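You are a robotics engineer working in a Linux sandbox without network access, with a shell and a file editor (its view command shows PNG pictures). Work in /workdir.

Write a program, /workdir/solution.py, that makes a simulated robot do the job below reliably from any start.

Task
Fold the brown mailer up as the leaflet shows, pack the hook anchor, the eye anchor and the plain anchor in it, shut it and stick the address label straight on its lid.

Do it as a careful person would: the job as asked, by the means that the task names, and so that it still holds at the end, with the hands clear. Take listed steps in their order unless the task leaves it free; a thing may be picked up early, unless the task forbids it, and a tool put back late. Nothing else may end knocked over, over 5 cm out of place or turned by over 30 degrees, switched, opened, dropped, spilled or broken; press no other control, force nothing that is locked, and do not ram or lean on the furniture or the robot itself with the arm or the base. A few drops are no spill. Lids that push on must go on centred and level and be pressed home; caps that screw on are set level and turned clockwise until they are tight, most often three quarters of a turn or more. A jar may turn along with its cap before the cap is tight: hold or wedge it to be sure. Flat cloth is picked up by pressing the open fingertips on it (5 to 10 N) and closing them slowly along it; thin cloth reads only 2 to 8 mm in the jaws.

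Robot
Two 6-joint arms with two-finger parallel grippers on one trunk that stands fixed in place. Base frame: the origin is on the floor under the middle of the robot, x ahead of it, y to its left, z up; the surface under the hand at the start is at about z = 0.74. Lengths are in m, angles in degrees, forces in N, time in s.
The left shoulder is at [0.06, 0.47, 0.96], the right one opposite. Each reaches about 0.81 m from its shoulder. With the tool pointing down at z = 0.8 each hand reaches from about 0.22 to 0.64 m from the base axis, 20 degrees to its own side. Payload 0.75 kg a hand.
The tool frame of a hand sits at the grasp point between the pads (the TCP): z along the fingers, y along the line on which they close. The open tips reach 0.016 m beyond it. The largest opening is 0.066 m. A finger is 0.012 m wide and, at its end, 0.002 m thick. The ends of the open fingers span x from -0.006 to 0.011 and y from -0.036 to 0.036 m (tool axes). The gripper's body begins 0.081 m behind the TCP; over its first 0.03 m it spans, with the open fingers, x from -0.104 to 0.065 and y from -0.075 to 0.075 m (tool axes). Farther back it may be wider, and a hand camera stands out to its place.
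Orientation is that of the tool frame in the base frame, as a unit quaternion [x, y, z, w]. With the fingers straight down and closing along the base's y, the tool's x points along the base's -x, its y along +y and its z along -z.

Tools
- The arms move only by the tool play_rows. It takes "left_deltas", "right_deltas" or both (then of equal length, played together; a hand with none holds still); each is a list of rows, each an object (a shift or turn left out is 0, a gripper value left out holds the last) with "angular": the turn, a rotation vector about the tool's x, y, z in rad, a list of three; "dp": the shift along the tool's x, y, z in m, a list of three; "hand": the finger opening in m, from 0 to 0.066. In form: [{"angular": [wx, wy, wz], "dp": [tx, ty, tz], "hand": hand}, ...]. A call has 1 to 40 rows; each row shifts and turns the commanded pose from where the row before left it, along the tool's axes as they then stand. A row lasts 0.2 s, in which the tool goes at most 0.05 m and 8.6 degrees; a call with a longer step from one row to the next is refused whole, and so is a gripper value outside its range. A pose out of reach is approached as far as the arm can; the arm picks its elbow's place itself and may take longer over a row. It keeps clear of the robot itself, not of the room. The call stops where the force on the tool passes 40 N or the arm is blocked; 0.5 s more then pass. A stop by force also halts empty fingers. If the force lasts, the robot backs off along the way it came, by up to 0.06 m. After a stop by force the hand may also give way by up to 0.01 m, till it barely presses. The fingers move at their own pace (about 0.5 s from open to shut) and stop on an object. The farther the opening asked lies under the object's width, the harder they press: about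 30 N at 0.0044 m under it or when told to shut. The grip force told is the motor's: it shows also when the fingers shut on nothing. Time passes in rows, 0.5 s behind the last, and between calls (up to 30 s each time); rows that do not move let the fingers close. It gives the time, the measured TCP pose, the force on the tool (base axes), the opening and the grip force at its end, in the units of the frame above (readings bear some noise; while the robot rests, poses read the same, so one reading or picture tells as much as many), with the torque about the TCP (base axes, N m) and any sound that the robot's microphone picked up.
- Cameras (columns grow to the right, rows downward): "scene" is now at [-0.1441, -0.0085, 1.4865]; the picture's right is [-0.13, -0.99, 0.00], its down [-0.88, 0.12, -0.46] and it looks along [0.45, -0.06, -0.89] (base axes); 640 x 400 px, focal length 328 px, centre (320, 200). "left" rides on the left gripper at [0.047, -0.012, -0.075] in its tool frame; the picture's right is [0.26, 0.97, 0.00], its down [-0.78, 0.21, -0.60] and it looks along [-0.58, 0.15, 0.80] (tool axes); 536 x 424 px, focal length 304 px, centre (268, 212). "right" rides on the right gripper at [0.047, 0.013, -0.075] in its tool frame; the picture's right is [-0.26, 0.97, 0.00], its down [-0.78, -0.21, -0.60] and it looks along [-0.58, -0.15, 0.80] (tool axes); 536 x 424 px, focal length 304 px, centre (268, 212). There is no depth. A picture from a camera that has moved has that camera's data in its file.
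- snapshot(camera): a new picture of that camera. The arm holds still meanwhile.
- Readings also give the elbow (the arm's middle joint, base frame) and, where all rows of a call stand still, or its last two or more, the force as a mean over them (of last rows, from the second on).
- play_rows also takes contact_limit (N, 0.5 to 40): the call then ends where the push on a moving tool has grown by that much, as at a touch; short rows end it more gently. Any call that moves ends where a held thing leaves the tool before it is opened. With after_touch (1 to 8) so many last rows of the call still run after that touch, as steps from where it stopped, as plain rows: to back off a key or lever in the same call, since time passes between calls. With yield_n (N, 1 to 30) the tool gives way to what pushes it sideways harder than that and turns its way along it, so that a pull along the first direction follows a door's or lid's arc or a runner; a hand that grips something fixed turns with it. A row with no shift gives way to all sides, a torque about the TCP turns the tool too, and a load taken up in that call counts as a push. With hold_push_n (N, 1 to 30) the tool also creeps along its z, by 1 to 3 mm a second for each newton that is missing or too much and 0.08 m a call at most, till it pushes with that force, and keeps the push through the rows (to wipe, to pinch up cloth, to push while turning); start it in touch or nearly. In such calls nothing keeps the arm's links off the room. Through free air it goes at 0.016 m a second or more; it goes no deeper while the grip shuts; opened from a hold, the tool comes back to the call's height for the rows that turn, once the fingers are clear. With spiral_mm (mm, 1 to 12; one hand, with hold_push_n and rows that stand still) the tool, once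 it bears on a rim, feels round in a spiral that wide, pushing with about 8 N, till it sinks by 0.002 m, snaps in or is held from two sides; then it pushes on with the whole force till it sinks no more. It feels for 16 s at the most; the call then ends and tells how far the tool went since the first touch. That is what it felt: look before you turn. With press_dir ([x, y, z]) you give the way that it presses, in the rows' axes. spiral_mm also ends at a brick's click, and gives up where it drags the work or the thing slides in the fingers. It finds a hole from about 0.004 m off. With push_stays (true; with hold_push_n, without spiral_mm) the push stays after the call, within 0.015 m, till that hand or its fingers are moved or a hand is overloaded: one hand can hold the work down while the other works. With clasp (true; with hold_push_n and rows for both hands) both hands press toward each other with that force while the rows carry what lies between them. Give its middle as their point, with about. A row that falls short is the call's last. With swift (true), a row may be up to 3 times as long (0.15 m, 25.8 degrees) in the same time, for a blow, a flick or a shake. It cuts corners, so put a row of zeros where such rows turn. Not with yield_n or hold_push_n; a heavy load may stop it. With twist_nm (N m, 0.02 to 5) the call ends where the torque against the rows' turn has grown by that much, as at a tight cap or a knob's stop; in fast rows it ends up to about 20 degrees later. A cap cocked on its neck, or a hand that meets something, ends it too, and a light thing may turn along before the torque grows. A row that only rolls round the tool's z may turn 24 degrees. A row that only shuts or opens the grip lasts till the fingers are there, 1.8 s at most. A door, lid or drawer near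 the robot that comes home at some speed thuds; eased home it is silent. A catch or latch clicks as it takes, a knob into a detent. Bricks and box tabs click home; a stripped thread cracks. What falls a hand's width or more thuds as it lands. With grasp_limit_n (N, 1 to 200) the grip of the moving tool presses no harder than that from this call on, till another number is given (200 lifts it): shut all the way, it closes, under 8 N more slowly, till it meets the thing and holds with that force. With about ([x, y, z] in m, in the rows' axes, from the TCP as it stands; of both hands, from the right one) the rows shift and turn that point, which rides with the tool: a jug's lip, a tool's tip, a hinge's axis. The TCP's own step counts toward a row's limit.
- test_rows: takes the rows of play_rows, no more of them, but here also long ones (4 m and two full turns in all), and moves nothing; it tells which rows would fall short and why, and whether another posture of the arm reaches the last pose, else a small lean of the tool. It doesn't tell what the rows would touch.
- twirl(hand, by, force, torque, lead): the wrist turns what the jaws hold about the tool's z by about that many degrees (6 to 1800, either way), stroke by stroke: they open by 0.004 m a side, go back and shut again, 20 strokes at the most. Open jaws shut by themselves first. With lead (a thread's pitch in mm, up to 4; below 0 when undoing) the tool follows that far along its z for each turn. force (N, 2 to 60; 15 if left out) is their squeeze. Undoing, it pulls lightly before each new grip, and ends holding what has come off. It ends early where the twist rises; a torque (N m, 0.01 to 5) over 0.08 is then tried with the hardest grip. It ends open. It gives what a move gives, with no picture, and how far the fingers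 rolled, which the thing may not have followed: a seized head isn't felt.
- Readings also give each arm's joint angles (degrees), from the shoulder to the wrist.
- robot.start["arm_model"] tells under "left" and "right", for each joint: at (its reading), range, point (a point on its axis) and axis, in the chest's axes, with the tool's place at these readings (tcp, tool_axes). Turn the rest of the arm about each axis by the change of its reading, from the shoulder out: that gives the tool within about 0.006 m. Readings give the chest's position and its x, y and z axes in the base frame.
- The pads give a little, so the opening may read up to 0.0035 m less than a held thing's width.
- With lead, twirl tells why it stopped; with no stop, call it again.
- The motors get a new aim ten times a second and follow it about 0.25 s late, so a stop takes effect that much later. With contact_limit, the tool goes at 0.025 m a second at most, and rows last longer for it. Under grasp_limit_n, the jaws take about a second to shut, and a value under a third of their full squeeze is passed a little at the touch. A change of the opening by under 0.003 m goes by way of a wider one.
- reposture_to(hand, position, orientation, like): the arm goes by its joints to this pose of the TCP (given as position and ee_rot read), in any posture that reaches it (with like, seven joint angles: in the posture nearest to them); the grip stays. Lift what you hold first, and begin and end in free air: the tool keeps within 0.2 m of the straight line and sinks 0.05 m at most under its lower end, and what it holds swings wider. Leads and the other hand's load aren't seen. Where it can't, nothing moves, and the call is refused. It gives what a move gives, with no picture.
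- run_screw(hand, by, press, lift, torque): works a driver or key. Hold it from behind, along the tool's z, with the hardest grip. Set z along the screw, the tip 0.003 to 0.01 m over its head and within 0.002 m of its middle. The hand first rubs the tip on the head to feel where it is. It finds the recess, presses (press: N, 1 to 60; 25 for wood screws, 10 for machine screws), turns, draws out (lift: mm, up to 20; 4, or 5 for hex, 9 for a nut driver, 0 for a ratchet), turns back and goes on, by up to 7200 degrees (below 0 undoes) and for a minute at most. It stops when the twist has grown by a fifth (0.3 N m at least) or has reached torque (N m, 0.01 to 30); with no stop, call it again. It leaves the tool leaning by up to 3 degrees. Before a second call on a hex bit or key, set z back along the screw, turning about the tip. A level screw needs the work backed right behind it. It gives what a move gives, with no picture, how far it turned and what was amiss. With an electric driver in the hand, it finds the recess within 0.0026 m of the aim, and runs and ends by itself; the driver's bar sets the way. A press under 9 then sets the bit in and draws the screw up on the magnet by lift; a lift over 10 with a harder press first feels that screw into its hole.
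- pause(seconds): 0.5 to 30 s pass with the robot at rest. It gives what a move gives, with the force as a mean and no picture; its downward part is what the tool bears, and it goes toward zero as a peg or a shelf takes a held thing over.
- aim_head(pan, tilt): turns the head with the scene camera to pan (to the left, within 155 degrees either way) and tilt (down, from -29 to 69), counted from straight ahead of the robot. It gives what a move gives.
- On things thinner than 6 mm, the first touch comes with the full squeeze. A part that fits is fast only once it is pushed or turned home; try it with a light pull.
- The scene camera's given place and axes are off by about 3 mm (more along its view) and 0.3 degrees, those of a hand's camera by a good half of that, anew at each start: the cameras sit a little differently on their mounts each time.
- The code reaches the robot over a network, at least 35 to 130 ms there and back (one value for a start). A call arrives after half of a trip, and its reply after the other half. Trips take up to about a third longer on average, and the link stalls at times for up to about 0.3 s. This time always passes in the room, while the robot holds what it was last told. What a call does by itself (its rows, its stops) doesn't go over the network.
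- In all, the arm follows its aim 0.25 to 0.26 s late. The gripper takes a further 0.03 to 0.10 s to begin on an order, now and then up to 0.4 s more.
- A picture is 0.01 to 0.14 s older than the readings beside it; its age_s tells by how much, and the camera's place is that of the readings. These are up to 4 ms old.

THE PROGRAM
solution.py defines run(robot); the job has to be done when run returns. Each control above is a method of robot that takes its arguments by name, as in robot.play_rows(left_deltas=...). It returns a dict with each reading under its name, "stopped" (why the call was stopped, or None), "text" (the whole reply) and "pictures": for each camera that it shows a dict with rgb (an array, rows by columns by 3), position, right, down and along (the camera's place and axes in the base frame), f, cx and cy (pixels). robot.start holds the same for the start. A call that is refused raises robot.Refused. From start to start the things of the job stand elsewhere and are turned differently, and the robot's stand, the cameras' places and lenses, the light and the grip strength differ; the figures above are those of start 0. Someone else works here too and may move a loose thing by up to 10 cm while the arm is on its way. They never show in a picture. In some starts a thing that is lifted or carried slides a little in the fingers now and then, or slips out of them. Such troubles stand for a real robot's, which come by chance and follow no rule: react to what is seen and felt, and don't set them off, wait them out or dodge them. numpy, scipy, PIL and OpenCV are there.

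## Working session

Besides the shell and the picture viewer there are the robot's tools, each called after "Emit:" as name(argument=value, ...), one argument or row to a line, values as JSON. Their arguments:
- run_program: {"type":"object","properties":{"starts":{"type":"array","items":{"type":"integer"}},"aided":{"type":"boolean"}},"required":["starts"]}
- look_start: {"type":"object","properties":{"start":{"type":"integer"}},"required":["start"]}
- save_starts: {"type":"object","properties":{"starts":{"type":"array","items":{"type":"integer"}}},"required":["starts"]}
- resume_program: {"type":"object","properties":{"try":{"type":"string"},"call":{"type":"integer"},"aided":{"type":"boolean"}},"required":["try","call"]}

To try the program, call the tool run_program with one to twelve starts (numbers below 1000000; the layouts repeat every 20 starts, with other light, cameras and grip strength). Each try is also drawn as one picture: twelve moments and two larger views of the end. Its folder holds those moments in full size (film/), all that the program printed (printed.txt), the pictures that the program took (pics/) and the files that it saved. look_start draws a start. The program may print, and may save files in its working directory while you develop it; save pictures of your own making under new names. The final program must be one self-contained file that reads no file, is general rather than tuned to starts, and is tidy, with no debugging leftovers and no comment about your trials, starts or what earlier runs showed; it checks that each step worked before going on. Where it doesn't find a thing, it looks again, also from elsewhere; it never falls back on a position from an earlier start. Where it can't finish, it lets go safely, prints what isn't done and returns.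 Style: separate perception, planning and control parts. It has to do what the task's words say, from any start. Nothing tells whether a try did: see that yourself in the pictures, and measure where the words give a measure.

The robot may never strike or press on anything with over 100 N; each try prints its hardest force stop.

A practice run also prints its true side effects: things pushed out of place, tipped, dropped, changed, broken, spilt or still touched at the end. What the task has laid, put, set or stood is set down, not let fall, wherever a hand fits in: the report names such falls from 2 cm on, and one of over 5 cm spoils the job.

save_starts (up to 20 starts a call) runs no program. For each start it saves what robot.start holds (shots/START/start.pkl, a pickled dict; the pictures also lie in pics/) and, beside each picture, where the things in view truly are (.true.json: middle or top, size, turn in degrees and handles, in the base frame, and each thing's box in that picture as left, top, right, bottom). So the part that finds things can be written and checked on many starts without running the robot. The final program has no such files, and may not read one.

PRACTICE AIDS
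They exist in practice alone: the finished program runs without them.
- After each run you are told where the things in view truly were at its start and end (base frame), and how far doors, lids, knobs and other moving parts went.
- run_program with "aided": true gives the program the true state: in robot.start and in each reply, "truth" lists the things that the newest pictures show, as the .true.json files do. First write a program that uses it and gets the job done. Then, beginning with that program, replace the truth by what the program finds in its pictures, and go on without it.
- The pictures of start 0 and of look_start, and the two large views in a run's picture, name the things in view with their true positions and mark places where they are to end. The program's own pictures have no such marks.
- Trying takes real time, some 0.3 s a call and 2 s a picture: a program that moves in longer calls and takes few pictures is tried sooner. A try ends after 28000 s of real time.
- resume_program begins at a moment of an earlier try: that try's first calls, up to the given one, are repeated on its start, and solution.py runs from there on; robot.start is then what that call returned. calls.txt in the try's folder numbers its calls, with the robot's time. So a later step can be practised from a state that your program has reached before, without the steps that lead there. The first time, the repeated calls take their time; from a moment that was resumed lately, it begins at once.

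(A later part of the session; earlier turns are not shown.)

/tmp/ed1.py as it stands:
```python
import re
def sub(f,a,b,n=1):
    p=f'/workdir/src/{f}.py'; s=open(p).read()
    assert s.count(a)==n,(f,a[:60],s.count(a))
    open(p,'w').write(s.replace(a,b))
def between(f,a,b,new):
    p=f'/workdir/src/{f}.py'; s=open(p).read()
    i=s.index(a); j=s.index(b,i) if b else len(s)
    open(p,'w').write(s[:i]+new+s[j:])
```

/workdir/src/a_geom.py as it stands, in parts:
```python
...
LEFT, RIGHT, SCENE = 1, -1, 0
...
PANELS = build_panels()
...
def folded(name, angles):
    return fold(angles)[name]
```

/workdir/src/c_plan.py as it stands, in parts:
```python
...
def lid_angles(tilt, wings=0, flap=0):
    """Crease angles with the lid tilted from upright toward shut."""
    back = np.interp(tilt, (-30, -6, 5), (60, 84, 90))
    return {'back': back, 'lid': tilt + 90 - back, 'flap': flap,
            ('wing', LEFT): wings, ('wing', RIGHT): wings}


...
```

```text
truly, at the start (base frame, m): brown mailer middle [0.32, -0.047, 0.741], turned -75.0 degrees; hook anchor middle [0.382, -0.371, 0.755], turned -89.0 degrees; brown mailer inside top [0.323, -0.046, 0.743], turned -75.0 degrees; eye anchor middle [0.447, -0.37, 0.755], turned -89.0 degrees; plain anchor middle [0.513, -0.351, 0.756], turned -89.0 degrees; address label middle [0.394, 0.27, 0.815], turned -88.0 degrees; orange sample tray middle [0.447, -0.367, 0.748], turned -89.0 degrees; brown mailer right inner wall middle [0.369, -0.233, 0.741], turned to 0.0 degrees (shut 90.0, open 0.0); blue shorts middle [0.582, -0.559, 0.772]; brown mailer right wall top middle [0.361, -0.202, 0.741], turned to 0.0 degrees (shut 90.0, open 0.0); brown mailer left outer wall middle [0.287, 0.076, 0.741], turned to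 -0.0 degrees (shut 90.0, open 0.0); brown mailer left wall top middle [0.278, 0.107, 0.741], turned to 0.0 degrees (shut 90.0, open 0.0); brown mailer left front ear middle [0.207, 0.047, 0.741], turned to -0.0 degrees (shut 90.0, open 0.0); brown mailer left back ear middle [0.37, 0.09, 0.741], turned to 0.0 degrees (shut 90.0, open 0.0); brown mailer left inner wall middle [0.27, 0.138, 0.741], turned to 0.0 degrees (shut 90.0, open 0.0); brown mailer front wall middle [0.237, -0.069, 0.741], turned to 0.0 degrees (shut 90.0, open 0.0)
truly, at the end (base frame, m): address label middle [0.39, -0.051, 0.799], turned -91.0 degrees; orange sample tray middle [0.443, -0.368, 0.748], turned -89.0 degrees; label feeder middle [0.437, 0.272, 0.777], turned -88.0 degrees; teal t-shirt middle [0.577, 0.469, 0.777]; blue shorts middle [0.582, -0.559, 0.772]; brown mailer right wall top middle [0.393, -0.125, 0.8], turned to 83.1 degrees (shut 90.0, open 0.0); brown mailer left wall top middle [0.39, 0.065, 0.8], turned to 89.8 degrees (shut 90.0, open 0.0)
truly, parts that move: brown mailer right inner wall turns from 90 (shut) to 0 (open) degrees: 0 at the start, 0 to 110 on the way, 96.1 at the end; brown mailer right wall top turns from 90 (shut) to 0 (open) degrees: 0 at the start, -0.4 to 83.2 on the way, 83.1 at the end; brown mailer left outer wall turns from 90 (shut) to 0 (open) degrees: -0 at the start, -0.8 to 90.4 on the way, 89.5 at the end; brown mailer left wall top turns from 90 (shut) to 0 (open) degrees: 0 at the start, -0.2 to 90 on the way, 89.8 at the end; brown mailer left front ear turns from 90 (shut) to 0 (open) degrees: -0 at the start, -27.9 to 146.8 on the way, 89.5 at the end; brown mailer left back ear turns from 90 (shut) to 0 (open) degrees: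 0 at the start, -17.2 to 149.7 on the way, 89.5 at the end; brown mailer left inner wall turns from 90 (shut) to 0 (open) degrees: 0 at the start, 0 to 109.9 on the way, 89.5 at the end; brown mailer front wall turns from 90 (shut) to 0 (open) degrees: 0 at the start, 0 to 146.5 on the way, 85.7 at the end
.00 [386. -49. 800.] err(-4.4,1.6,1.3,1.4)
   on lid (array([  2., -20.,   0.]), np.float64(0.0)) true [ -3. -20.  59.] -2.0 {'name': 'address label', 'centre': [0.39, -0.051, 0.799], 'size': [0.055, 0.08, 0.0], 'yaw': -91.0, 'tilt': 2, 'foot_top_z': [0.797, 0.801]}



                                                                                                                                                                                                                                                                                                                                                                                                                                                                                                                                                                                                                                                                                                                                                                                                                                                                                                                                                                                                                                                                                                                                                                                                                                                                                                                                                                                                                                                                                                                                                                                                                                                                                                                                                                                                                                                                                             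                                                                                                                                                                                                                                                                                                                                                                                           
END 453 step 19/19 t=1234 []

start 457: the program ran to its end; ended at 1202 s after 442 calls; force stops 0; side effects: none; picture: runs/071_start457/film.png
truly, at the start (base frame, m): brown mailer middle [0.291, -0.071, 0.741], turned -81.0 degrees; hook anchor middle [0.418, -0.313, 0.755], turned -93.0 degrees; brown mailer inside top [0.295, -0.071, 0.743], turned -81.0 degrees; eye anchor middle [0.482, -0.317, 0.755], turned -94.0 degrees; plain anchor middle [0.549, -0.302, 0.756], turned -93.0 degrees; address label middle [0.414, 0.286, 0.815], turned -103.0 degrees; brown mailer left back ear middle [0.355, 0.06, 0.741], turned to 0.0 degrees (shut 90.0, open 0.0); orange sample tray middle [0.482, -0.314, 0.748], turned -93.0 degrees; brown mailer back wall middle [0.375, -0.058, 0.741], turned to -0.0 degrees (shut 90.0, open 0.0); brown mailer left outer wall middle [0.271, 0.055, 0.741], turned to -0.0 degrees (shut 90.0, open 0.0); brown mailer left lid wing middle [0.442, 0.062, 0.741], turned to 0.0 degrees (shut 90.0, open 0.0); brown mailer left wall top middle [0.266, 0.087, 0.741], turned to 0.0 degrees (shut 90.0, open 0.0); brown mailer lid middle [0.458, -0.045, 0.741], turned to -0.0 degrees (shut 90.0, open 0.0); brown mailer left inner wall middle [0.26, 0.118, 0.741], turned to 0.0 degrees (shut 90.0, open 0.0); brown mailer right inner wall middle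 [0.321, -0.261, 0.741], turned to 0.0 degrees (shut 90.0, open 0.0); blue shorts middle [0.532, -0.559, 0.772]
truly, at the end (base frame, m): address label middle [0.396, -0.053, 0.799], turned -94.0 degrees; label feeder middle [0.456, 0.276, 0.777], turned -103.0 degrees; teal t-shirt middle [0.527, 0.469, 0.777]; orange sample tray middle [0.486, -0.314, 0.748], turned -96.0 degrees; blue shorts middle [0.532, -0.559, 0.772]; brown mailer right wall top middle [0.394, -0.125, 0.8], turned to 81.0 degrees (shut 90.0, open 0.0); brown mailer left wall top middle [0.404, 0.065, 0.8], turned to 79.5 degrees (shut 90.0, open 0.0)
truly, parts that move: brown mailer left back ear turns from 90 (shut) to 0 (open) degrees: 0 at the start, -23.8 to 153.3 on the way, 89.5 at the end; brown mailer back wall turns from 90 (shut) to 0 (open) degrees: -0 at the start, -0.1 to 91.3 on the way, 91.3 at the end; brown mailer left outer wall turns from 90 (shut) to 0 (open) degrees: -0 at the start, -2.4 to 90.4 on the way, 89.6 at the end; brown mailer left lid wing turns from 90 (shut) to 0 (open) degrees: 0 at the start, -0.4 to 172 on the way, 98.3 at the end; brown mailer left wall top turns from 90 (shut) to 0 (open) degrees: 0 at the start, -0.1 to 79.7 on the way, 79.5 at the end; brown mailer lid turns from 90 (shut) to 0 (open) degrees: -0 at the start, -0.8 to 91.1 on the way, 91.1 at the end; brown mailer left inner wall turns from 90 (shut) to 0 (open) degrees: 0 at the start, 0 to 112.8 on the way, 99.7 at the end; brown mailer right inner wall turns from 90 (shut) to 0 (open) degrees: 0 at the start, 0 to 109.8 on the way, 98.2 at the end
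 [390. -51. 802.] err(-6.0,1.1,2.6,-0.3)
   on lid (array([ -2., -22.,   0.]), np.float64(-1.5)) true [ -2. -23.  59.] -1.0 {'name': 'address label', 'centre': [0.396, -0.053, 0.799], 'size': [0.055, 0.08, 0.0], 'yaw': -94.0, 'tilt': 2, 'foot_top_z': [0.797, 0.801]}



                                                                                                                                                                                                                                                                                                                                                                                                                                                                                                                                                                                                                                                                                                                                                                                                                                                                                                                                                                                                                                                                                                                                                                                                                                                                                                                                                                                                                                                                                                                                                                                                                                                                                                                                                                                                                                                                                                                                                                                                                                                                                                                                                                                                                  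                                                                      
END 442 step 19/19 t=1202 []

start 458: the program ran to its end; ended at 1071 s after 402 calls; force stops 0; side effects: none; picture: runs/071_start458/film.png
truly, at the start (base frame, m): brown mailer middle [0.323, -0.007, 0.741], turned -89.0 degrees; hook anchor middle [0.396, -0.319, 0.755], turned -90.0 degrees; brown mailer inside top [0.327, -0.006, 0.743], turned -89.0 degrees; eye anchor middle [0.461, -0.319, 0.755], turned -90.0 degrees; plain anchor middle [0.527, -0.3, 0.756], turned -90.0 degrees; address label middle [0.493, 0.302, 0.815], turned -59.0 degrees; orange sample tray middle [0.46, -0.315, 0.748], turned -90.0 degrees; brown mailer back wall middle [0.408, -0.006, 0.741], turned to -0.0 degrees (shut 90.0, open 0.0); brown mailer left outer wall middle [0.321, 0.121, 0.741], turned to -0.0 degrees (shut 90.0, open 0.0); brown mailer left back ear middle [0.406, 0.114, 0.741], turned to 0.0 degrees (shut 90.0, open 0.0); brown mailer right inner wall middle [0.325, -0.198, 0.741], turned to 0.0 degrees (shut 90.0, open 0.0); brown mailer front wall middle [0.237, -0.007, 0.741], turned to 0.0 degrees (shut 90.0, open 0.0); brown mailer left wall top middle [0.321, 0.153, 0.741], turned to 0.0 degrees (shut 90.0, open 0.0); brown mailer left front ear middle [0.237, 0.112, 0.741], turned to -0.0 degrees (shut 90.0, open 0.0); brown mailer right wall top middle [0.325, -0.166, 0.741], turned to 0.0 degrees (shut 90.0, open 0.0); brown mailer lid middle [0.492, -0.005, 0.741], turned to -0.0 degrees (shut 90.0, open 0.0)
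truly, at the end (base frame, m): address label middle [0.386, -0.046, 0.799], turned -89.0 degrees; orange sample tray middle [0.461, -0.315, 0.748], turned -90.0 degrees; label feeder middle [0.53, 0.324, 0.777], turned -59.0 degrees; teal t-shirt middle [0.577, 0.519, 0.777]; blue shorts middle [0.582, -0.509, 0.772]; brown mailer right wall top middle [0.392, -0.124, 0.8], turned to 87.1 degrees (shut 90.0, open 0.0); brown mailer right inner wall middle [0.392, -0.12, 0.771], turned to 92.2 degrees (shut 90.0, open 0.0); brown mailer left wall top middle [0.388, 0.067, 0.8], turned to 81.4 degrees (shut 90.0, open 0.0); brown mailer left inner wall middle [0.388, 0.063, 0.772], turned to 97.8 degrees (shut 90.0, open 0.0)
truly, parts that move: brown mailer back wall turns from 90 (shut) to 0 (open) degrees: -0 at the start, -0.1 to 91.7 on the way, 91.3 at the end; brown mailer left outer wall turns from 90 (shut) to 0 (open) degrees: -0 at the start, -0.6 to 90.4 on the way, 89.6 at the end; brown mailer left back ear turns from 90 (shut) to 0 (open) degrees: 0 at the start, -10.1 to 152.8 on the way, 89.5 at the end; brown mailer right inner wall turns from 90 (shut) to 0 (open) degrees: 0 at the start, 0 to 110 on the way, 92.2 at the end; brown mailer front wall turns from 90 (shut) to 0 (open) degrees: 0 at the start, 0 to 146.2 on the way, 85.2 at the end; brown mailer left wall top turns from 90 (shut) to 0 (open) degrees: 0 at the start, -0.1 to 81.4 on the way, 81.4 at the end; brown mailer left front ear turns from 90 (shut) to 0 (open) degrees: -0 at the start, -27.5 to 147.5 on the way, 89.5 at the end; brown mailer right wall top turns from 90 (shut) to 0 (open) degrees: 0 at the start, 0 to 87.2 on the way, 87.1 at the end
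00 [385. -48. 801.] err(-1.4,-2.1,1.9,0.3)
   on lid (array([ -3., -16.,   0.]), np.float64(0.8)) true [ -4. -18.  59.] 0.0 {'name': 'address label', 'centre': [0.386, -0.046, 0.799], 'size': [0.055, 0.08, 0.0], 'yaw': -89.0, 'tilt': 2, 'foot_top_z': [0.797, 0.801]}



                                                                                                                                                                                                                                                                                                                                                                                                                                                                                                                                                                                                                                                                                                                                                                                                                                                                                                                                                                                                                                                                                                                                                                                                                                                                                                                                                                                                                                                                                                                                                                                                                                                                                                                                                                                                                                                                                                                                                                                                                                                                                                                                                                                                                  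                                                                      
END 402 step 19/19 t=1071 []

start 459: the program ran to its end; ended at 1139 s after 420 calls; force stops 0; side effects: none; picture: runs/071_start459/film.png
truly, at the start (base frame, m): brown mailer middle [0.255, -0.074, 0.741], turned -95.0 degrees; hook anchor middle [0.346, -0.319, 0.755], turned -90.0 degrees; brown mailer inside top [0.259, -0.074, 0.743], turned -95.0 degrees; eye anchor middle [0.411, -0.319, 0.755], turned -90.0 degrees; plain anchor middle [0.477, -0.3, 0.756], turned -90.0 degrees; address label middle [0.43, 0.26, 0.815], turned -91.0 degrees; brown mailer left outer wall middle [0.266, 0.053, 0.741], turned to -0.0 degrees (shut 90.0, open 0.0); brown mailer left back ear middle [0.349, 0.038, 0.741], turned to 0.0 degrees (shut 90.0, open 0.0); brown mailer back wall middle [0.34, -0.081, 0.741], turned to -0.0 degrees (shut 90.0, open 0.0); brown mailer left wall top middle [0.269, 0.086, 0.741], turned to 0.0 degrees (shut 90.0, open 0.0); brown mailer left inner wall middle [0.272, 0.117, 0.741], turned to 0.0 degrees (shut 90.0, open 0.0); brown mailer left lid wing middle [0.434, 0.019, 0.741], turned to 0.0 degrees (shut 90.0, open 0.0); brown mailer lid middle [0.424, -0.089, 0.741], turned to -0.0 degrees (shut 90.0, open 0.0); brown mailer right outer wall middle [0.243, -0.201, 0.741], turned to -0.0 degrees (shut 90.0, open 0.0); brown mailer right back ear middle [0.328, -0.201, 0.741], turned to 0.0 degrees (shut 90.0, open 0.0); orange sample tray middle [0.41, -0.315, 0.748], turned -90.0 degrees
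truly, at the end (base frame, m): brown mailer middle [0.403, -0.062, 0.741], turned -124.0 degrees; hook anchor middle [0.427, -0.093, 0.753], turned -119.0 degrees; brown mailer inside top [0.407, -0.065, 0.743], turned -124.0 degrees; eye anchor middle [0.386, -0.064, 0.754], turned -100.0 degrees; plain anchor middle [0.419, -0.047, 0.752], turned -122.0 degrees; address label middle [0.43, 0.26, 0.815], turned -91.0 degrees; orange sample tray middle [0.402, -0.315, 0.748], turned -90.0 degrees; teal t-shirt middle [0.527, 0.519, 0.777]; blue shorts middle [0.532, -0.509, 0.772]; label feeder middle [0.473, 0.26, 0.777], turned -91.0 degrees; brown mailer right lid wing middle [0.37, -0.141, 0.845], turned to 97.9 degrees (shut 90.0, open 0.0); brown mailer right wall top middle [0.35, -0.141, 0.8], turned to 87.0 degrees (shut 90.0, open 0.0); brown mailer right back ear middle [0.375, -0.158, 0.769], turned to 89.5 degrees (shut 90.0, open 0.0); brown mailer right outer wall middle [0.348, -0.144, 0.771], turned to 89.5 degrees (shut 90.0, open 0.0); brown mailer right inner wall middle [0.352, -0.138, 0.771], turned to 92.3 degrees (shut 90.0, open 0.0); brown mailer tuck flap middle [0.398, -0.059, 0.906], turned to 64.0 degrees (shut 90.0, open 0.0)
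truly, parts that move: brown mailer left outer wall turns from 90 (shut) to 0 (open) degrees: -0 at the start, -1.8 to 90.4 on the way, 89.5 at the end; brown mailer left back ear turns from 90 (shut) to 0 (open) degrees: 0 at the start, -23 to 151.8 on the way, 89.5 at the end; brown mailer back wall turns from 90 (shut) to 0 (open) degrees: -0 at the start, -0 to 91.3 on the way, 91.3 at the end; brown mailer left wall top turns from 90 (shut) to 0 (open) degrees: 0 at the start, -0.3 to 94.9 on the way, 93.7 at the end; brown mailer left inner wall turns from 90 (shut) to 0 (open) degrees: 0 at the start, 0 to 109.7 on the way, 85.6 at the end; brown mailer left lid wing turns from 90 (shut) to 0 (open) degrees: 0 at the start, -0.1 to 172 on the way, 97.9 at the end; brown mailer lid turns from 90 (shut) to 0 (open) degrees: -0 at the start, -1.2 to 38.1 on the way, 18.1 at the end; brown mailer right outer wall turns from 90 (shut) to 0 (open) degrees: -0 at the start, -0.2 to 90.4 on the way, 89.5 at the end
/98
Trying to stick the label on: the mailer does not look as expected.
419 search ok 0.73/60 err(-5.1,-6.9,1.2,-0.7) at(403,-62,-34) T90/64 rw90/98 5s
Trying to stick the label on: the left arm cannot reach its work.



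                                                                                                                                                                                                                                                                                                                                                                                                                                                                                                                                                                                                                                                                                                                                                                                                                                                                                                                                                                                                                                                                                                                                                                                                                                                                                                                                                                                                                                                                                                                                                                                                                                                                                                                                                                                                                                                                                                                                                                                                                                                                                                                                                                                                                                                                                        
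END 420 step 15/19 t=1139 ['shut the lid x2', 'stick the label on x4 FAILED']

start 440: the program ran to its end; ended at 1149 s after 406 calls; force stops 0; side effects: none; picture: runs/071_start440/film.png
truly, at the start (base frame, m): brown mailer middle [0.329, 0.023, 0.741], turned -116.0 degrees; hook anchor middle [0.398, -0.319, 0.755], turned -89.0 degrees; brown mailer inside top [0.332, 0.021, 0.743], turned -116.0 degrees; eye anchor middle [0.463, -0.319, 0.755], turned -90.0 degrees; plain anchor middle [0.529, -0.3, 0.756], turned -90.0 degrees; address label middle [0.513, 0.257, 0.815], turned -82.0 degrees; brown mailer front wall middle [0.252, 0.06, 0.741], turned to 0.0 degrees (shut 90.0, open 0.0); brown mailer right outer wall middle [0.273, -0.092, 0.741], turned to -0.0 degrees (shut 90.0, open 0.0); brown mailer back wall middle [0.406, -0.015, 0.741], turned to -0.0 degrees (shut 90.0, open 0.0); brown mailer left front ear middle [0.306, 0.167, 0.741], turned to -0.0 degrees (shut 90.0, open 0.0); brown mailer left outer wall middle [0.385, 0.137, 0.741], turned to -0.0 degrees (shut 90.0, open 0.0); brown mailer right inner wall middle [0.244, -0.149, 0.741], turned to 0.0 degrees (shut 90.0, open 0.0); brown mailer right back ear middle [0.352, -0.122, 0.741], turned to 0.0 degrees (shut 90.0, open 0.0); brown mailer right wall top middle [0.258, -0.121, 0.741], turned to 0.0 degrees (shut 90.0, open 0.0); brown mailer left wall top middle [0.399, 0.166, 0.741], turned to 0.0 degrees (shut 90.0, open 0.0); brown mailer left back ear middle [0.457, 0.093, 0.741], turned to 0.0 degrees (shut 90.0, open 0.0)
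truly, at the end (base frame, m): address label middle [0.378, -0.042, 0.799], turned -92.0 degrees; orange sample tray middle [0.46, -0.316, 0.748], turned -89.0 degrees; teal t-shirt middle [0.577, 0.519, 0.777]; blue shorts middle [0.582, -0.509, 0.772]; label feeder middle [0.556, 0.263, 0.777], turned -82.0 degrees; brown mailer right wall top middle [0.382, -0.116, 0.8], turned to 84.4 degrees (shut 90.0, open 0.0); brown mailer right inner wall middle [0.382, -0.113, 0.772], turned to 94.9 degrees (shut 90.0, open 0.0); brown mailer left wall top middle [0.386, 0.074, 0.8], turned to 85.7 degrees (shut 90.0, open 0.0); brown mailer left inner wall middle [0.386, 0.07, 0.772], turned to 93.6 degrees (shut 90.0, open 0.0)
truly, parts that move: brown mailer front wall turns from 90 (shut) to 0 (open) degrees: 0 at the start, 0 to 147.6 on the way, 86.1 at the end; brown mailer right outer wall turns from 90 (shut) to 0 (open) degrees: -0 at the start, -0.2 to 90.4 on the way, 89.5 at the end; brown mailer back wall turns from 90 (shut) to 0 (open) degrees: -0 at the start, -0.1 to 91.3 on the way, 91.3 at the end; brown mailer left front ear turns from 90 (shut) to 0 (open) degrees: -0 at the start, -30.9 to 144.5 on the way, 89.5 at the end; brown mailer left outer wall turns from 90 (shut) to 0 (open) degrees: -0 at the start, -2.8 to 90.4 on the way, 89.5 at the end; brown mailer right inner wall turns from 90 (shut) to 0 (open) degrees: 0 at the start, 0 to 109.7 on the way, 94.9 at the end; brown mailer right back ear turns from 90 (shut) to 0 (open) degrees: 0 at the start, -25.5 to 149.9 on the way, 89.5 at the end; brown mailer right wall top turns from 90 (shut) to 0 (open) degrees: 0 at the start, 0 to 84.4 on the way, 84.4 at the end
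00 [381. -45. 800.] err(3.3,-2.6,1.4,1.1)
   on lid (array([ -2., -22.,   0.]), np.float64(0.8)) true [ -6. -21.  59.] -1.0 {'name': 'address label', 'centre': [0.378, -0.042, 0.799], 'size': [0.055, 0.08, 0.0], 'yaw': -92.0, 'tilt': 2, 'foot_top_z': [0.797, 0.801]}



                                                                                                                                                                                                                                                                                                                                                                                                                                                                                                                                                                                                                                                                                                                                                                                                                                                                                                                                                                                                                                                                                                                                                                                                                                                                                                                                                                                                                                                                                                                                                                                                                                                                                                                                                                                                                                                                                                                                                                                                                                                                                                                                                                                                                  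                                                                      
END 406 step 19/19 t=1148 []

start 449: the program ran to its end; ended at 1260 s after 456 calls; force stops 0; side effects: none; picture: runs/071_start449/film.png
truly, at the start (base frame, m): brown mailer middle [0.341, 0.05, 0.741], turned -73.0 degrees; hook anchor middle [0.396, -0.319, 0.755], turned -90.0 degrees; brown mailer inside top [0.345, 0.051, 0.743], turned -73.0 degrees; eye anchor middle [0.461, -0.319, 0.755], turned -90.0 degrees; plain anchor middle [0.527, -0.3, 0.756], turned -90.0 degrees; address label middle [0.469, 0.3, 0.815], turned -86.0 degrees; brown mailer back wall middle [0.423, 0.074, 0.741], turned to -0.0 degrees (shut 90.0, open 0.0); brown mailer front wall middle [0.259, 0.026, 0.741], turned to 0.0 degrees (shut 90.0, open 0.0); brown mailer left outer wall middle [0.305, 0.172, 0.741], turned to -0.0 degrees (shut 90.0, open 0.0); brown mailer left back ear middle [0.388, 0.189, 0.741], turned to 0.0 degrees (shut 90.0, open 0.0); brown mailer left front ear middle [0.226, 0.141, 0.741], turned to -0.0 degrees (shut 90.0, open 0.0); brown mailer left wall top middle [0.295, 0.203, 0.741], turned to 0.0 degrees (shut 90.0, open 0.0); brown mailer right outer wall middle [0.377, -0.072, 0.741], turned to -0.0 degrees (shut 90.0, open 0.0); brown mailer lid middle [0.503, 0.098, 0.741], turned to -0.0 degrees (shut 90.0, open 0.0); brown mailer right back ear middle [0.456, -0.041, 0.741], turned to 0.0 degrees (shut 90.0, open 0.0); brown mailer left inner wall middle [0.286, 0.234, 0.741], turned to 0.0 degrees (shut 90.0, open 0.0)
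truly, at the end (base frame, m): address label middle [0.393, -0.049, 0.799], turned -90.0 degrees; orange sample tray middle [0.454, -0.317, 0.748], turned -89.0 degrees; label feeder middle [0.512, 0.303, 0.777], turned -86.0 degrees; teal t-shirt middle [0.577, 0.519, 0.777]; blue shorts middle [0.582, -0.509, 0.772]; brown mailer right wall top middle [0.4, -0.122, 0.8], turned to 79.1 degrees (shut 90.0, open 0.0); brown mailer right inner wall middle [0.4, -0.119, 0.772], turned to 100.1 degrees (shut 90.0, open 0.0); brown mailer left wall top middle [0.396, 0.068, 0.8], turned to 83.6 degrees (shut 90.0, open 0.0); brown mailer left inner wall middle [0.397, 0.064, 0.772], turned to 95.6 degrees (shut 90.0, open 0.0)
truly, parts that move: brown mailer back wall turns from 90 (shut) to 0 (open) degrees: -0 at the start, -0.1 to 91.3 on the way, 91.3 at the end; brown mailer front wall turns from 90 (shut) to 0 (open) degrees: 0 at the start, 0 to 148.1 on the way, 86.3 at the end; brown mailer left outer wall turns from 90 (shut) to 0 (open) degrees: -0 at the start, -1.6 to 90.4 on the way, 89.5 at the end; brown mailer left back ear turns from 90 (shut) to 0 (open) degrees: 0 at the start, -21.1 to 149.6 on the way, 89.5 at the end; brown mailer left front ear turns from 90 (shut) to 0 (open) degrees: -0 at the start, -33.1 to 145.3 on the way, 89.5 at the end; brown mailer left wall top turns from 90 (shut) to 0 (open) degrees: 0 at the start, -0.2 to 83.7 on the way, 83.6 at the end; brown mailer right outer wall turns from 90 (shut) to 0 (open) degrees: -0 at the start, -0.2 to 90.4 on the way, 89.6 at the end; brown mailer lid turns from 90 (shut) to 0 (open) degrees: -0 at the start, -1 to 91.1 on the way, 91.1 at the end
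.7,1.0)
   on lid (array([ -2., -21.,   0.]), np.float64(0.0)) true [ -5. -22.  59.] -1.0 {'name': 'address label', 'centre': [0.393, -0.049, 0.799], 'size': [0.055, 0.08, 0.0], 'yaw': -90.0, 'tilt': 2, 'foot_top_z': [0.797, 0.801]}



                                                                                                                                                                                                                                                                                                                                                                                                                                                                                                                                                                                                                                                                                                                                                                                                                                                                                                                                                                                                                                                                                                                                                                                                                                                                                                                                                                                                                                                                                                                                                                                                                                                                                                                                                                                                                                                                                                                                                                                                                                                                                                                                                                                                                                                    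                                    
END 456 step 19/19 t=1260 ['fold the ears in on the right x2']

start 453: the program ran to its end; ended at 1110 s after 401 calls; force stops 0; side effects: none; picture: runs/071_start453/film.png
truly, at the start (base frame, m): brown mailer middle [0.346, -0.023, 0.741], turned -105.0 degrees; hook anchor middle [0.396, -0.319, 0.755], turned -90.0 degrees; brown mailer inside top [0.35, -0.024, 0.743], turned -105.0 degrees; eye anchor middle [0.461, -0.319, 0.755], turned -90.0 degrees; plain anchor middle [0.527, -0.3, 0.756], turned -90.0 degrees; address label middle [0.46, 0.323, 0.815], turned -117.0 degrees; brown mailer front wall middle [0.264, 0.0, 0.741], turned to 0.0 degrees (shut 90.0, open 0.0); brown mailer left front ear middle [0.297, 0.115, 0.741], turned to -0.0 degrees (shut 90.0, open 0.0); brown mailer left outer wall middle [0.38, 0.1, 0.741], turned to -0.0 degrees (shut 90.0, open 0.0); brown mailer right inner wall middle [0.295, -0.207, 0.741], turned to 0.0 degrees (shut 90.0, open 0.0); brown mailer right wall top middle [0.303, -0.177, 0.741], turned to 0.0 degrees (shut 90.0, open 0.0); brown mailer left wall top middle [0.389, 0.131, 0.741], turned to 0.0 degrees (shut 90.0, open 0.0); brown mailer right outer wall middle [0.312, -0.145, 0.741], turned to -0.0 degrees (shut 90.0, open 0.0); brown mailer right front ear middle [0.233, -0.116, 0.741], turned to -0.0 degrees (shut 90.0, open 0.0); brown mailer right back ear middle [0.395, -0.161, 0.741], turned to 0.0 degrees (shut 90.0, open 0.0); brown mailer left inner wall middle [0.397, 0.162, 0.741], turned to 0.0 degrees (shut 90.0, open 0.0)
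truly, at the end (base frame, m): address label middle [0.386, -0.042, 0.799], turned -92.0 degrees; orange sample tray middle [0.454, -0.316, 0.748], turned -90.0 degrees; label feeder middle [0.498, 0.304, 0.777], turned -117.0 degrees; teal t-shirt middle [0.577, 0.519, 0.777]; blue shorts middle [0.582, -0.509, 0.772]; brown mailer right wall top middle [0.385, -0.118, 0.8], turned to 90.4 degrees (shut 90.0, open 0.0); brown mailer right inner wall middle [0.385, -0.114, 0.771], turned to 88.9 degrees (shut 90.0, open 0.0); brown mailer left wall top middle [0.391, 0.072, 0.799], turned to 91.6 degrees (shut 90.0, open 0.0); brown mailer left inner wall middle [0.391, 0.068, 0.771], turned to 87.7 degrees (shut 90.0, open 0.0)
truly, parts that move: brown mailer front wall turns from 90 (shut) to 0 (open) degrees: 0 at the start, 0 to 146.1 on the way, 85.7 at the end; brown mailer left front ear turns from 90 (shut) to 0 (open) degrees: -0 at the start, -27.3 to 149.9 on the way, 89.5 at the end; brown mailer left outer wall turns from 90 (shut) to 0 (open) degrees: -0 at the start, -1.1 to 90.4 on the way, 89.5 at the end; brown mailer right inner wall turns from 90 (shut) to 0 (open) degrees: 0 at the start, 0 to 109.4 on the way, 88.9 at the end; brown mailer right wall top turns from 90 (shut) to 0 (open) degrees: 0 at the start, 0 to 90.7 on the way, 90.4 at the end; brown mailer left wall top turns from 90 (shut) to 0 (open) degrees: 0 at the start, -0.3 to 91.8 on the way, 91.6 at the end; brown mailer right outer wall turns from 90 (shut) to 0 (open) degrees: -0 at the start, -0.2 to 90.4 on the way, 89.5 at the end; brown mailer right front ear turns from 90 (shut) to 0 (open) degrees: -0 at the start, -22.9 to 148.6 on the way, 89.5 at the end
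00 [388. -44. 802.] err(1.9,-1.5,3.3,0.0)
   on lid (array([ -1., -20.,   0.]), np.float64(-0.0)) true [ -2. -18.  59.] 0.0 {'name': 'address label', 'centre': [0.386, -0.042, 0.799], 'size': [0.055, 0.08, 0.0], 'yaw': -92.0, 'tilt': 2, 'foot_top_z': [0.797, 0.801]}



                                                                                                                                                                                                                                                                                                                                                                                                                                                                                                                                                                                                                                                                                                                                                                                                                                                                                                                                                                                                                                                                                                                                                                                                                                                                                                                                                                                                                                                                                                                                                                                                                                                                                                                                                                                                                                                                                                                                                                                                                                                                                                                                                                                                                  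                                                                      
END 401 step 19/19 t=1110 []

start 454: the program ran to its end; ended at 1179 s after 427 calls; force stops 0; side effects: none; picture: runs/071_start454/film.png
truly, at the start (base frame, m): brown mailer middle [0.303, -0.048, 0.741], turned -66.0 degrees; hook anchor middle [0.346, -0.369, 0.755], turned -90.0 degrees; brown mailer inside top [0.307, -0.046, 0.743], turned -66.0 degrees; eye anchor middle [0.411, -0.369, 0.755], turned -90.0 degrees; plain anchor middle [0.477, -0.35, 0.756], turned -90.0 degrees; address label middle [0.436, 0.296, 0.815], turned -123.0 degrees; orange sample tray middle [0.41, -0.365, 0.748], turned -90.0 degrees; brown mailer back wall middle [0.382, -0.013, 0.741], turned to -0.0 degrees (shut 90.0, open 0.0); brown mailer left back ear middle [0.332, 0.096, 0.741], turned to 0.0 degrees (shut 90.0, open 0.0); brown mailer lid middle [0.458, 0.02, 0.741], turned to -0.0 degrees (shut 90.0, open 0.0); brown mailer left outer wall middle [0.252, 0.069, 0.741], turned to -0.0 degrees (shut 90.0, open 0.0); brown mailer left lid wing middle [0.416, 0.12, 0.741], turned to 0.0 degrees (shut 90.0, open 0.0); brown mailer left wall top middle [0.239, 0.098, 0.741], turned to 0.0 degrees (shut 90.0, open 0.0); brown mailer left inner wall middle [0.226, 0.127, 0.741], turned to 0.0 degrees (shut 90.0, open 0.0); brown mailer front wall middle [0.225, -0.082, 0.741], turned to 0.0 degrees (shut 90.0, open 0.0); brown mailer right back ear middle [0.429, -0.124, 0.741], turned to 0.0 degrees (shut 90.0, open 0.0)
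truly, at the end (base frame, m): address label middle [0.384, -0.05, 0.799], turned -94.0 degrees; orange sample tray middle [0.406, -0.366, 0.748], turned -89.0 degrees; teal t-shirt middle [0.527, 0.469, 0.777]; label feeder middle [0.472, 0.273, 0.777], turned -123.0 degrees; blue shorts middle [0.532, -0.559, 0.772]; brown mailer right wall top middle [0.383, -0.122, 0.8], turned to 88.0 degrees (shut 90.0, open 0.0); brown mailer right inner wall middle [0.384, -0.118, 0.771], turned to 91.3 degrees (shut 90.0, open 0.0); brown mailer left wall top middle [0.393, 0.068, 0.8], turned to 86.9 degrees (shut 90.0, open 0.0); brown mailer left inner wall middle [0.393, 0.064, 0.771], turned to 92.3 degrees (shut 90.0, open 0.0)
truly, parts that move: brown mailer back wall turns from 90 (shut) to 0 (open) degrees: -0 at the start, -0 to 88.7 on the way, 88.7 at the end; brown mailer left back ear turns from 90 (shut) to 0 (open) degrees: 0 at the start, -12.9 to 151 on the way, 89.5 at the end; brown mailer lid turns from 90 (shut) to 0 (open) degrees: -0 at the start, -1.2 to 94.8 on the way, 93.7 at the end; brown mailer left outer wall turns from 90 (shut) to 0 (open) degrees: -0 at the start, -0.5 to 90.4 on the way, 89.5 at the end; brown mailer left lid wing turns from 90 (shut) to 0 (open) degrees: 0 at the start, -0.8 to 172 on the way, 98.5 at the end; brown mailer left wall top turns from 90 (shut) to 0 (open) degrees: 0 at the start, -0.1 to 87.2 on the way, 86.9 at the end; brown mailer left inner wall turns from 90 (shut) to 0 (open) degrees: 0 at the start, 0 to 110.2 on the way, 92.3 at the end; brown mailer front wall turns from 90 (shut) to 0 (open) degrees: 0 at the start, 0 to 143.8 on the way, 84.2 at the end
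00 [380. -49. 802.] err(-4.0,0.5,2.8,0.9)
   on lid (array([ -4., -26.,   0.]), np.float64(-0.0)) true [ -5. -22.  59.] -2.0 {'name': 'address label', 'centre': [0.384, -0.05, 0.799], 'size': [0.055, 0.08, 0.0], 'yaw': -94.0, 'tilt': 2, 'foot_top_z': [0.797, 0.801]}



                                                                                                                                                                                                                                                                                                                                                                                                                                                                                                                                                                                                                                                                                                                                                                                                                                                                                                                                                                                                                                                                                                                                                                                                                                                                                                                                                                                                                                                                                                                                                                                                                                                                                                                                                                                                                                                                                                                                                                                                                                                                                                                                                                                                                  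                                                                      
END 427 step 19/19 t=1179 []
```

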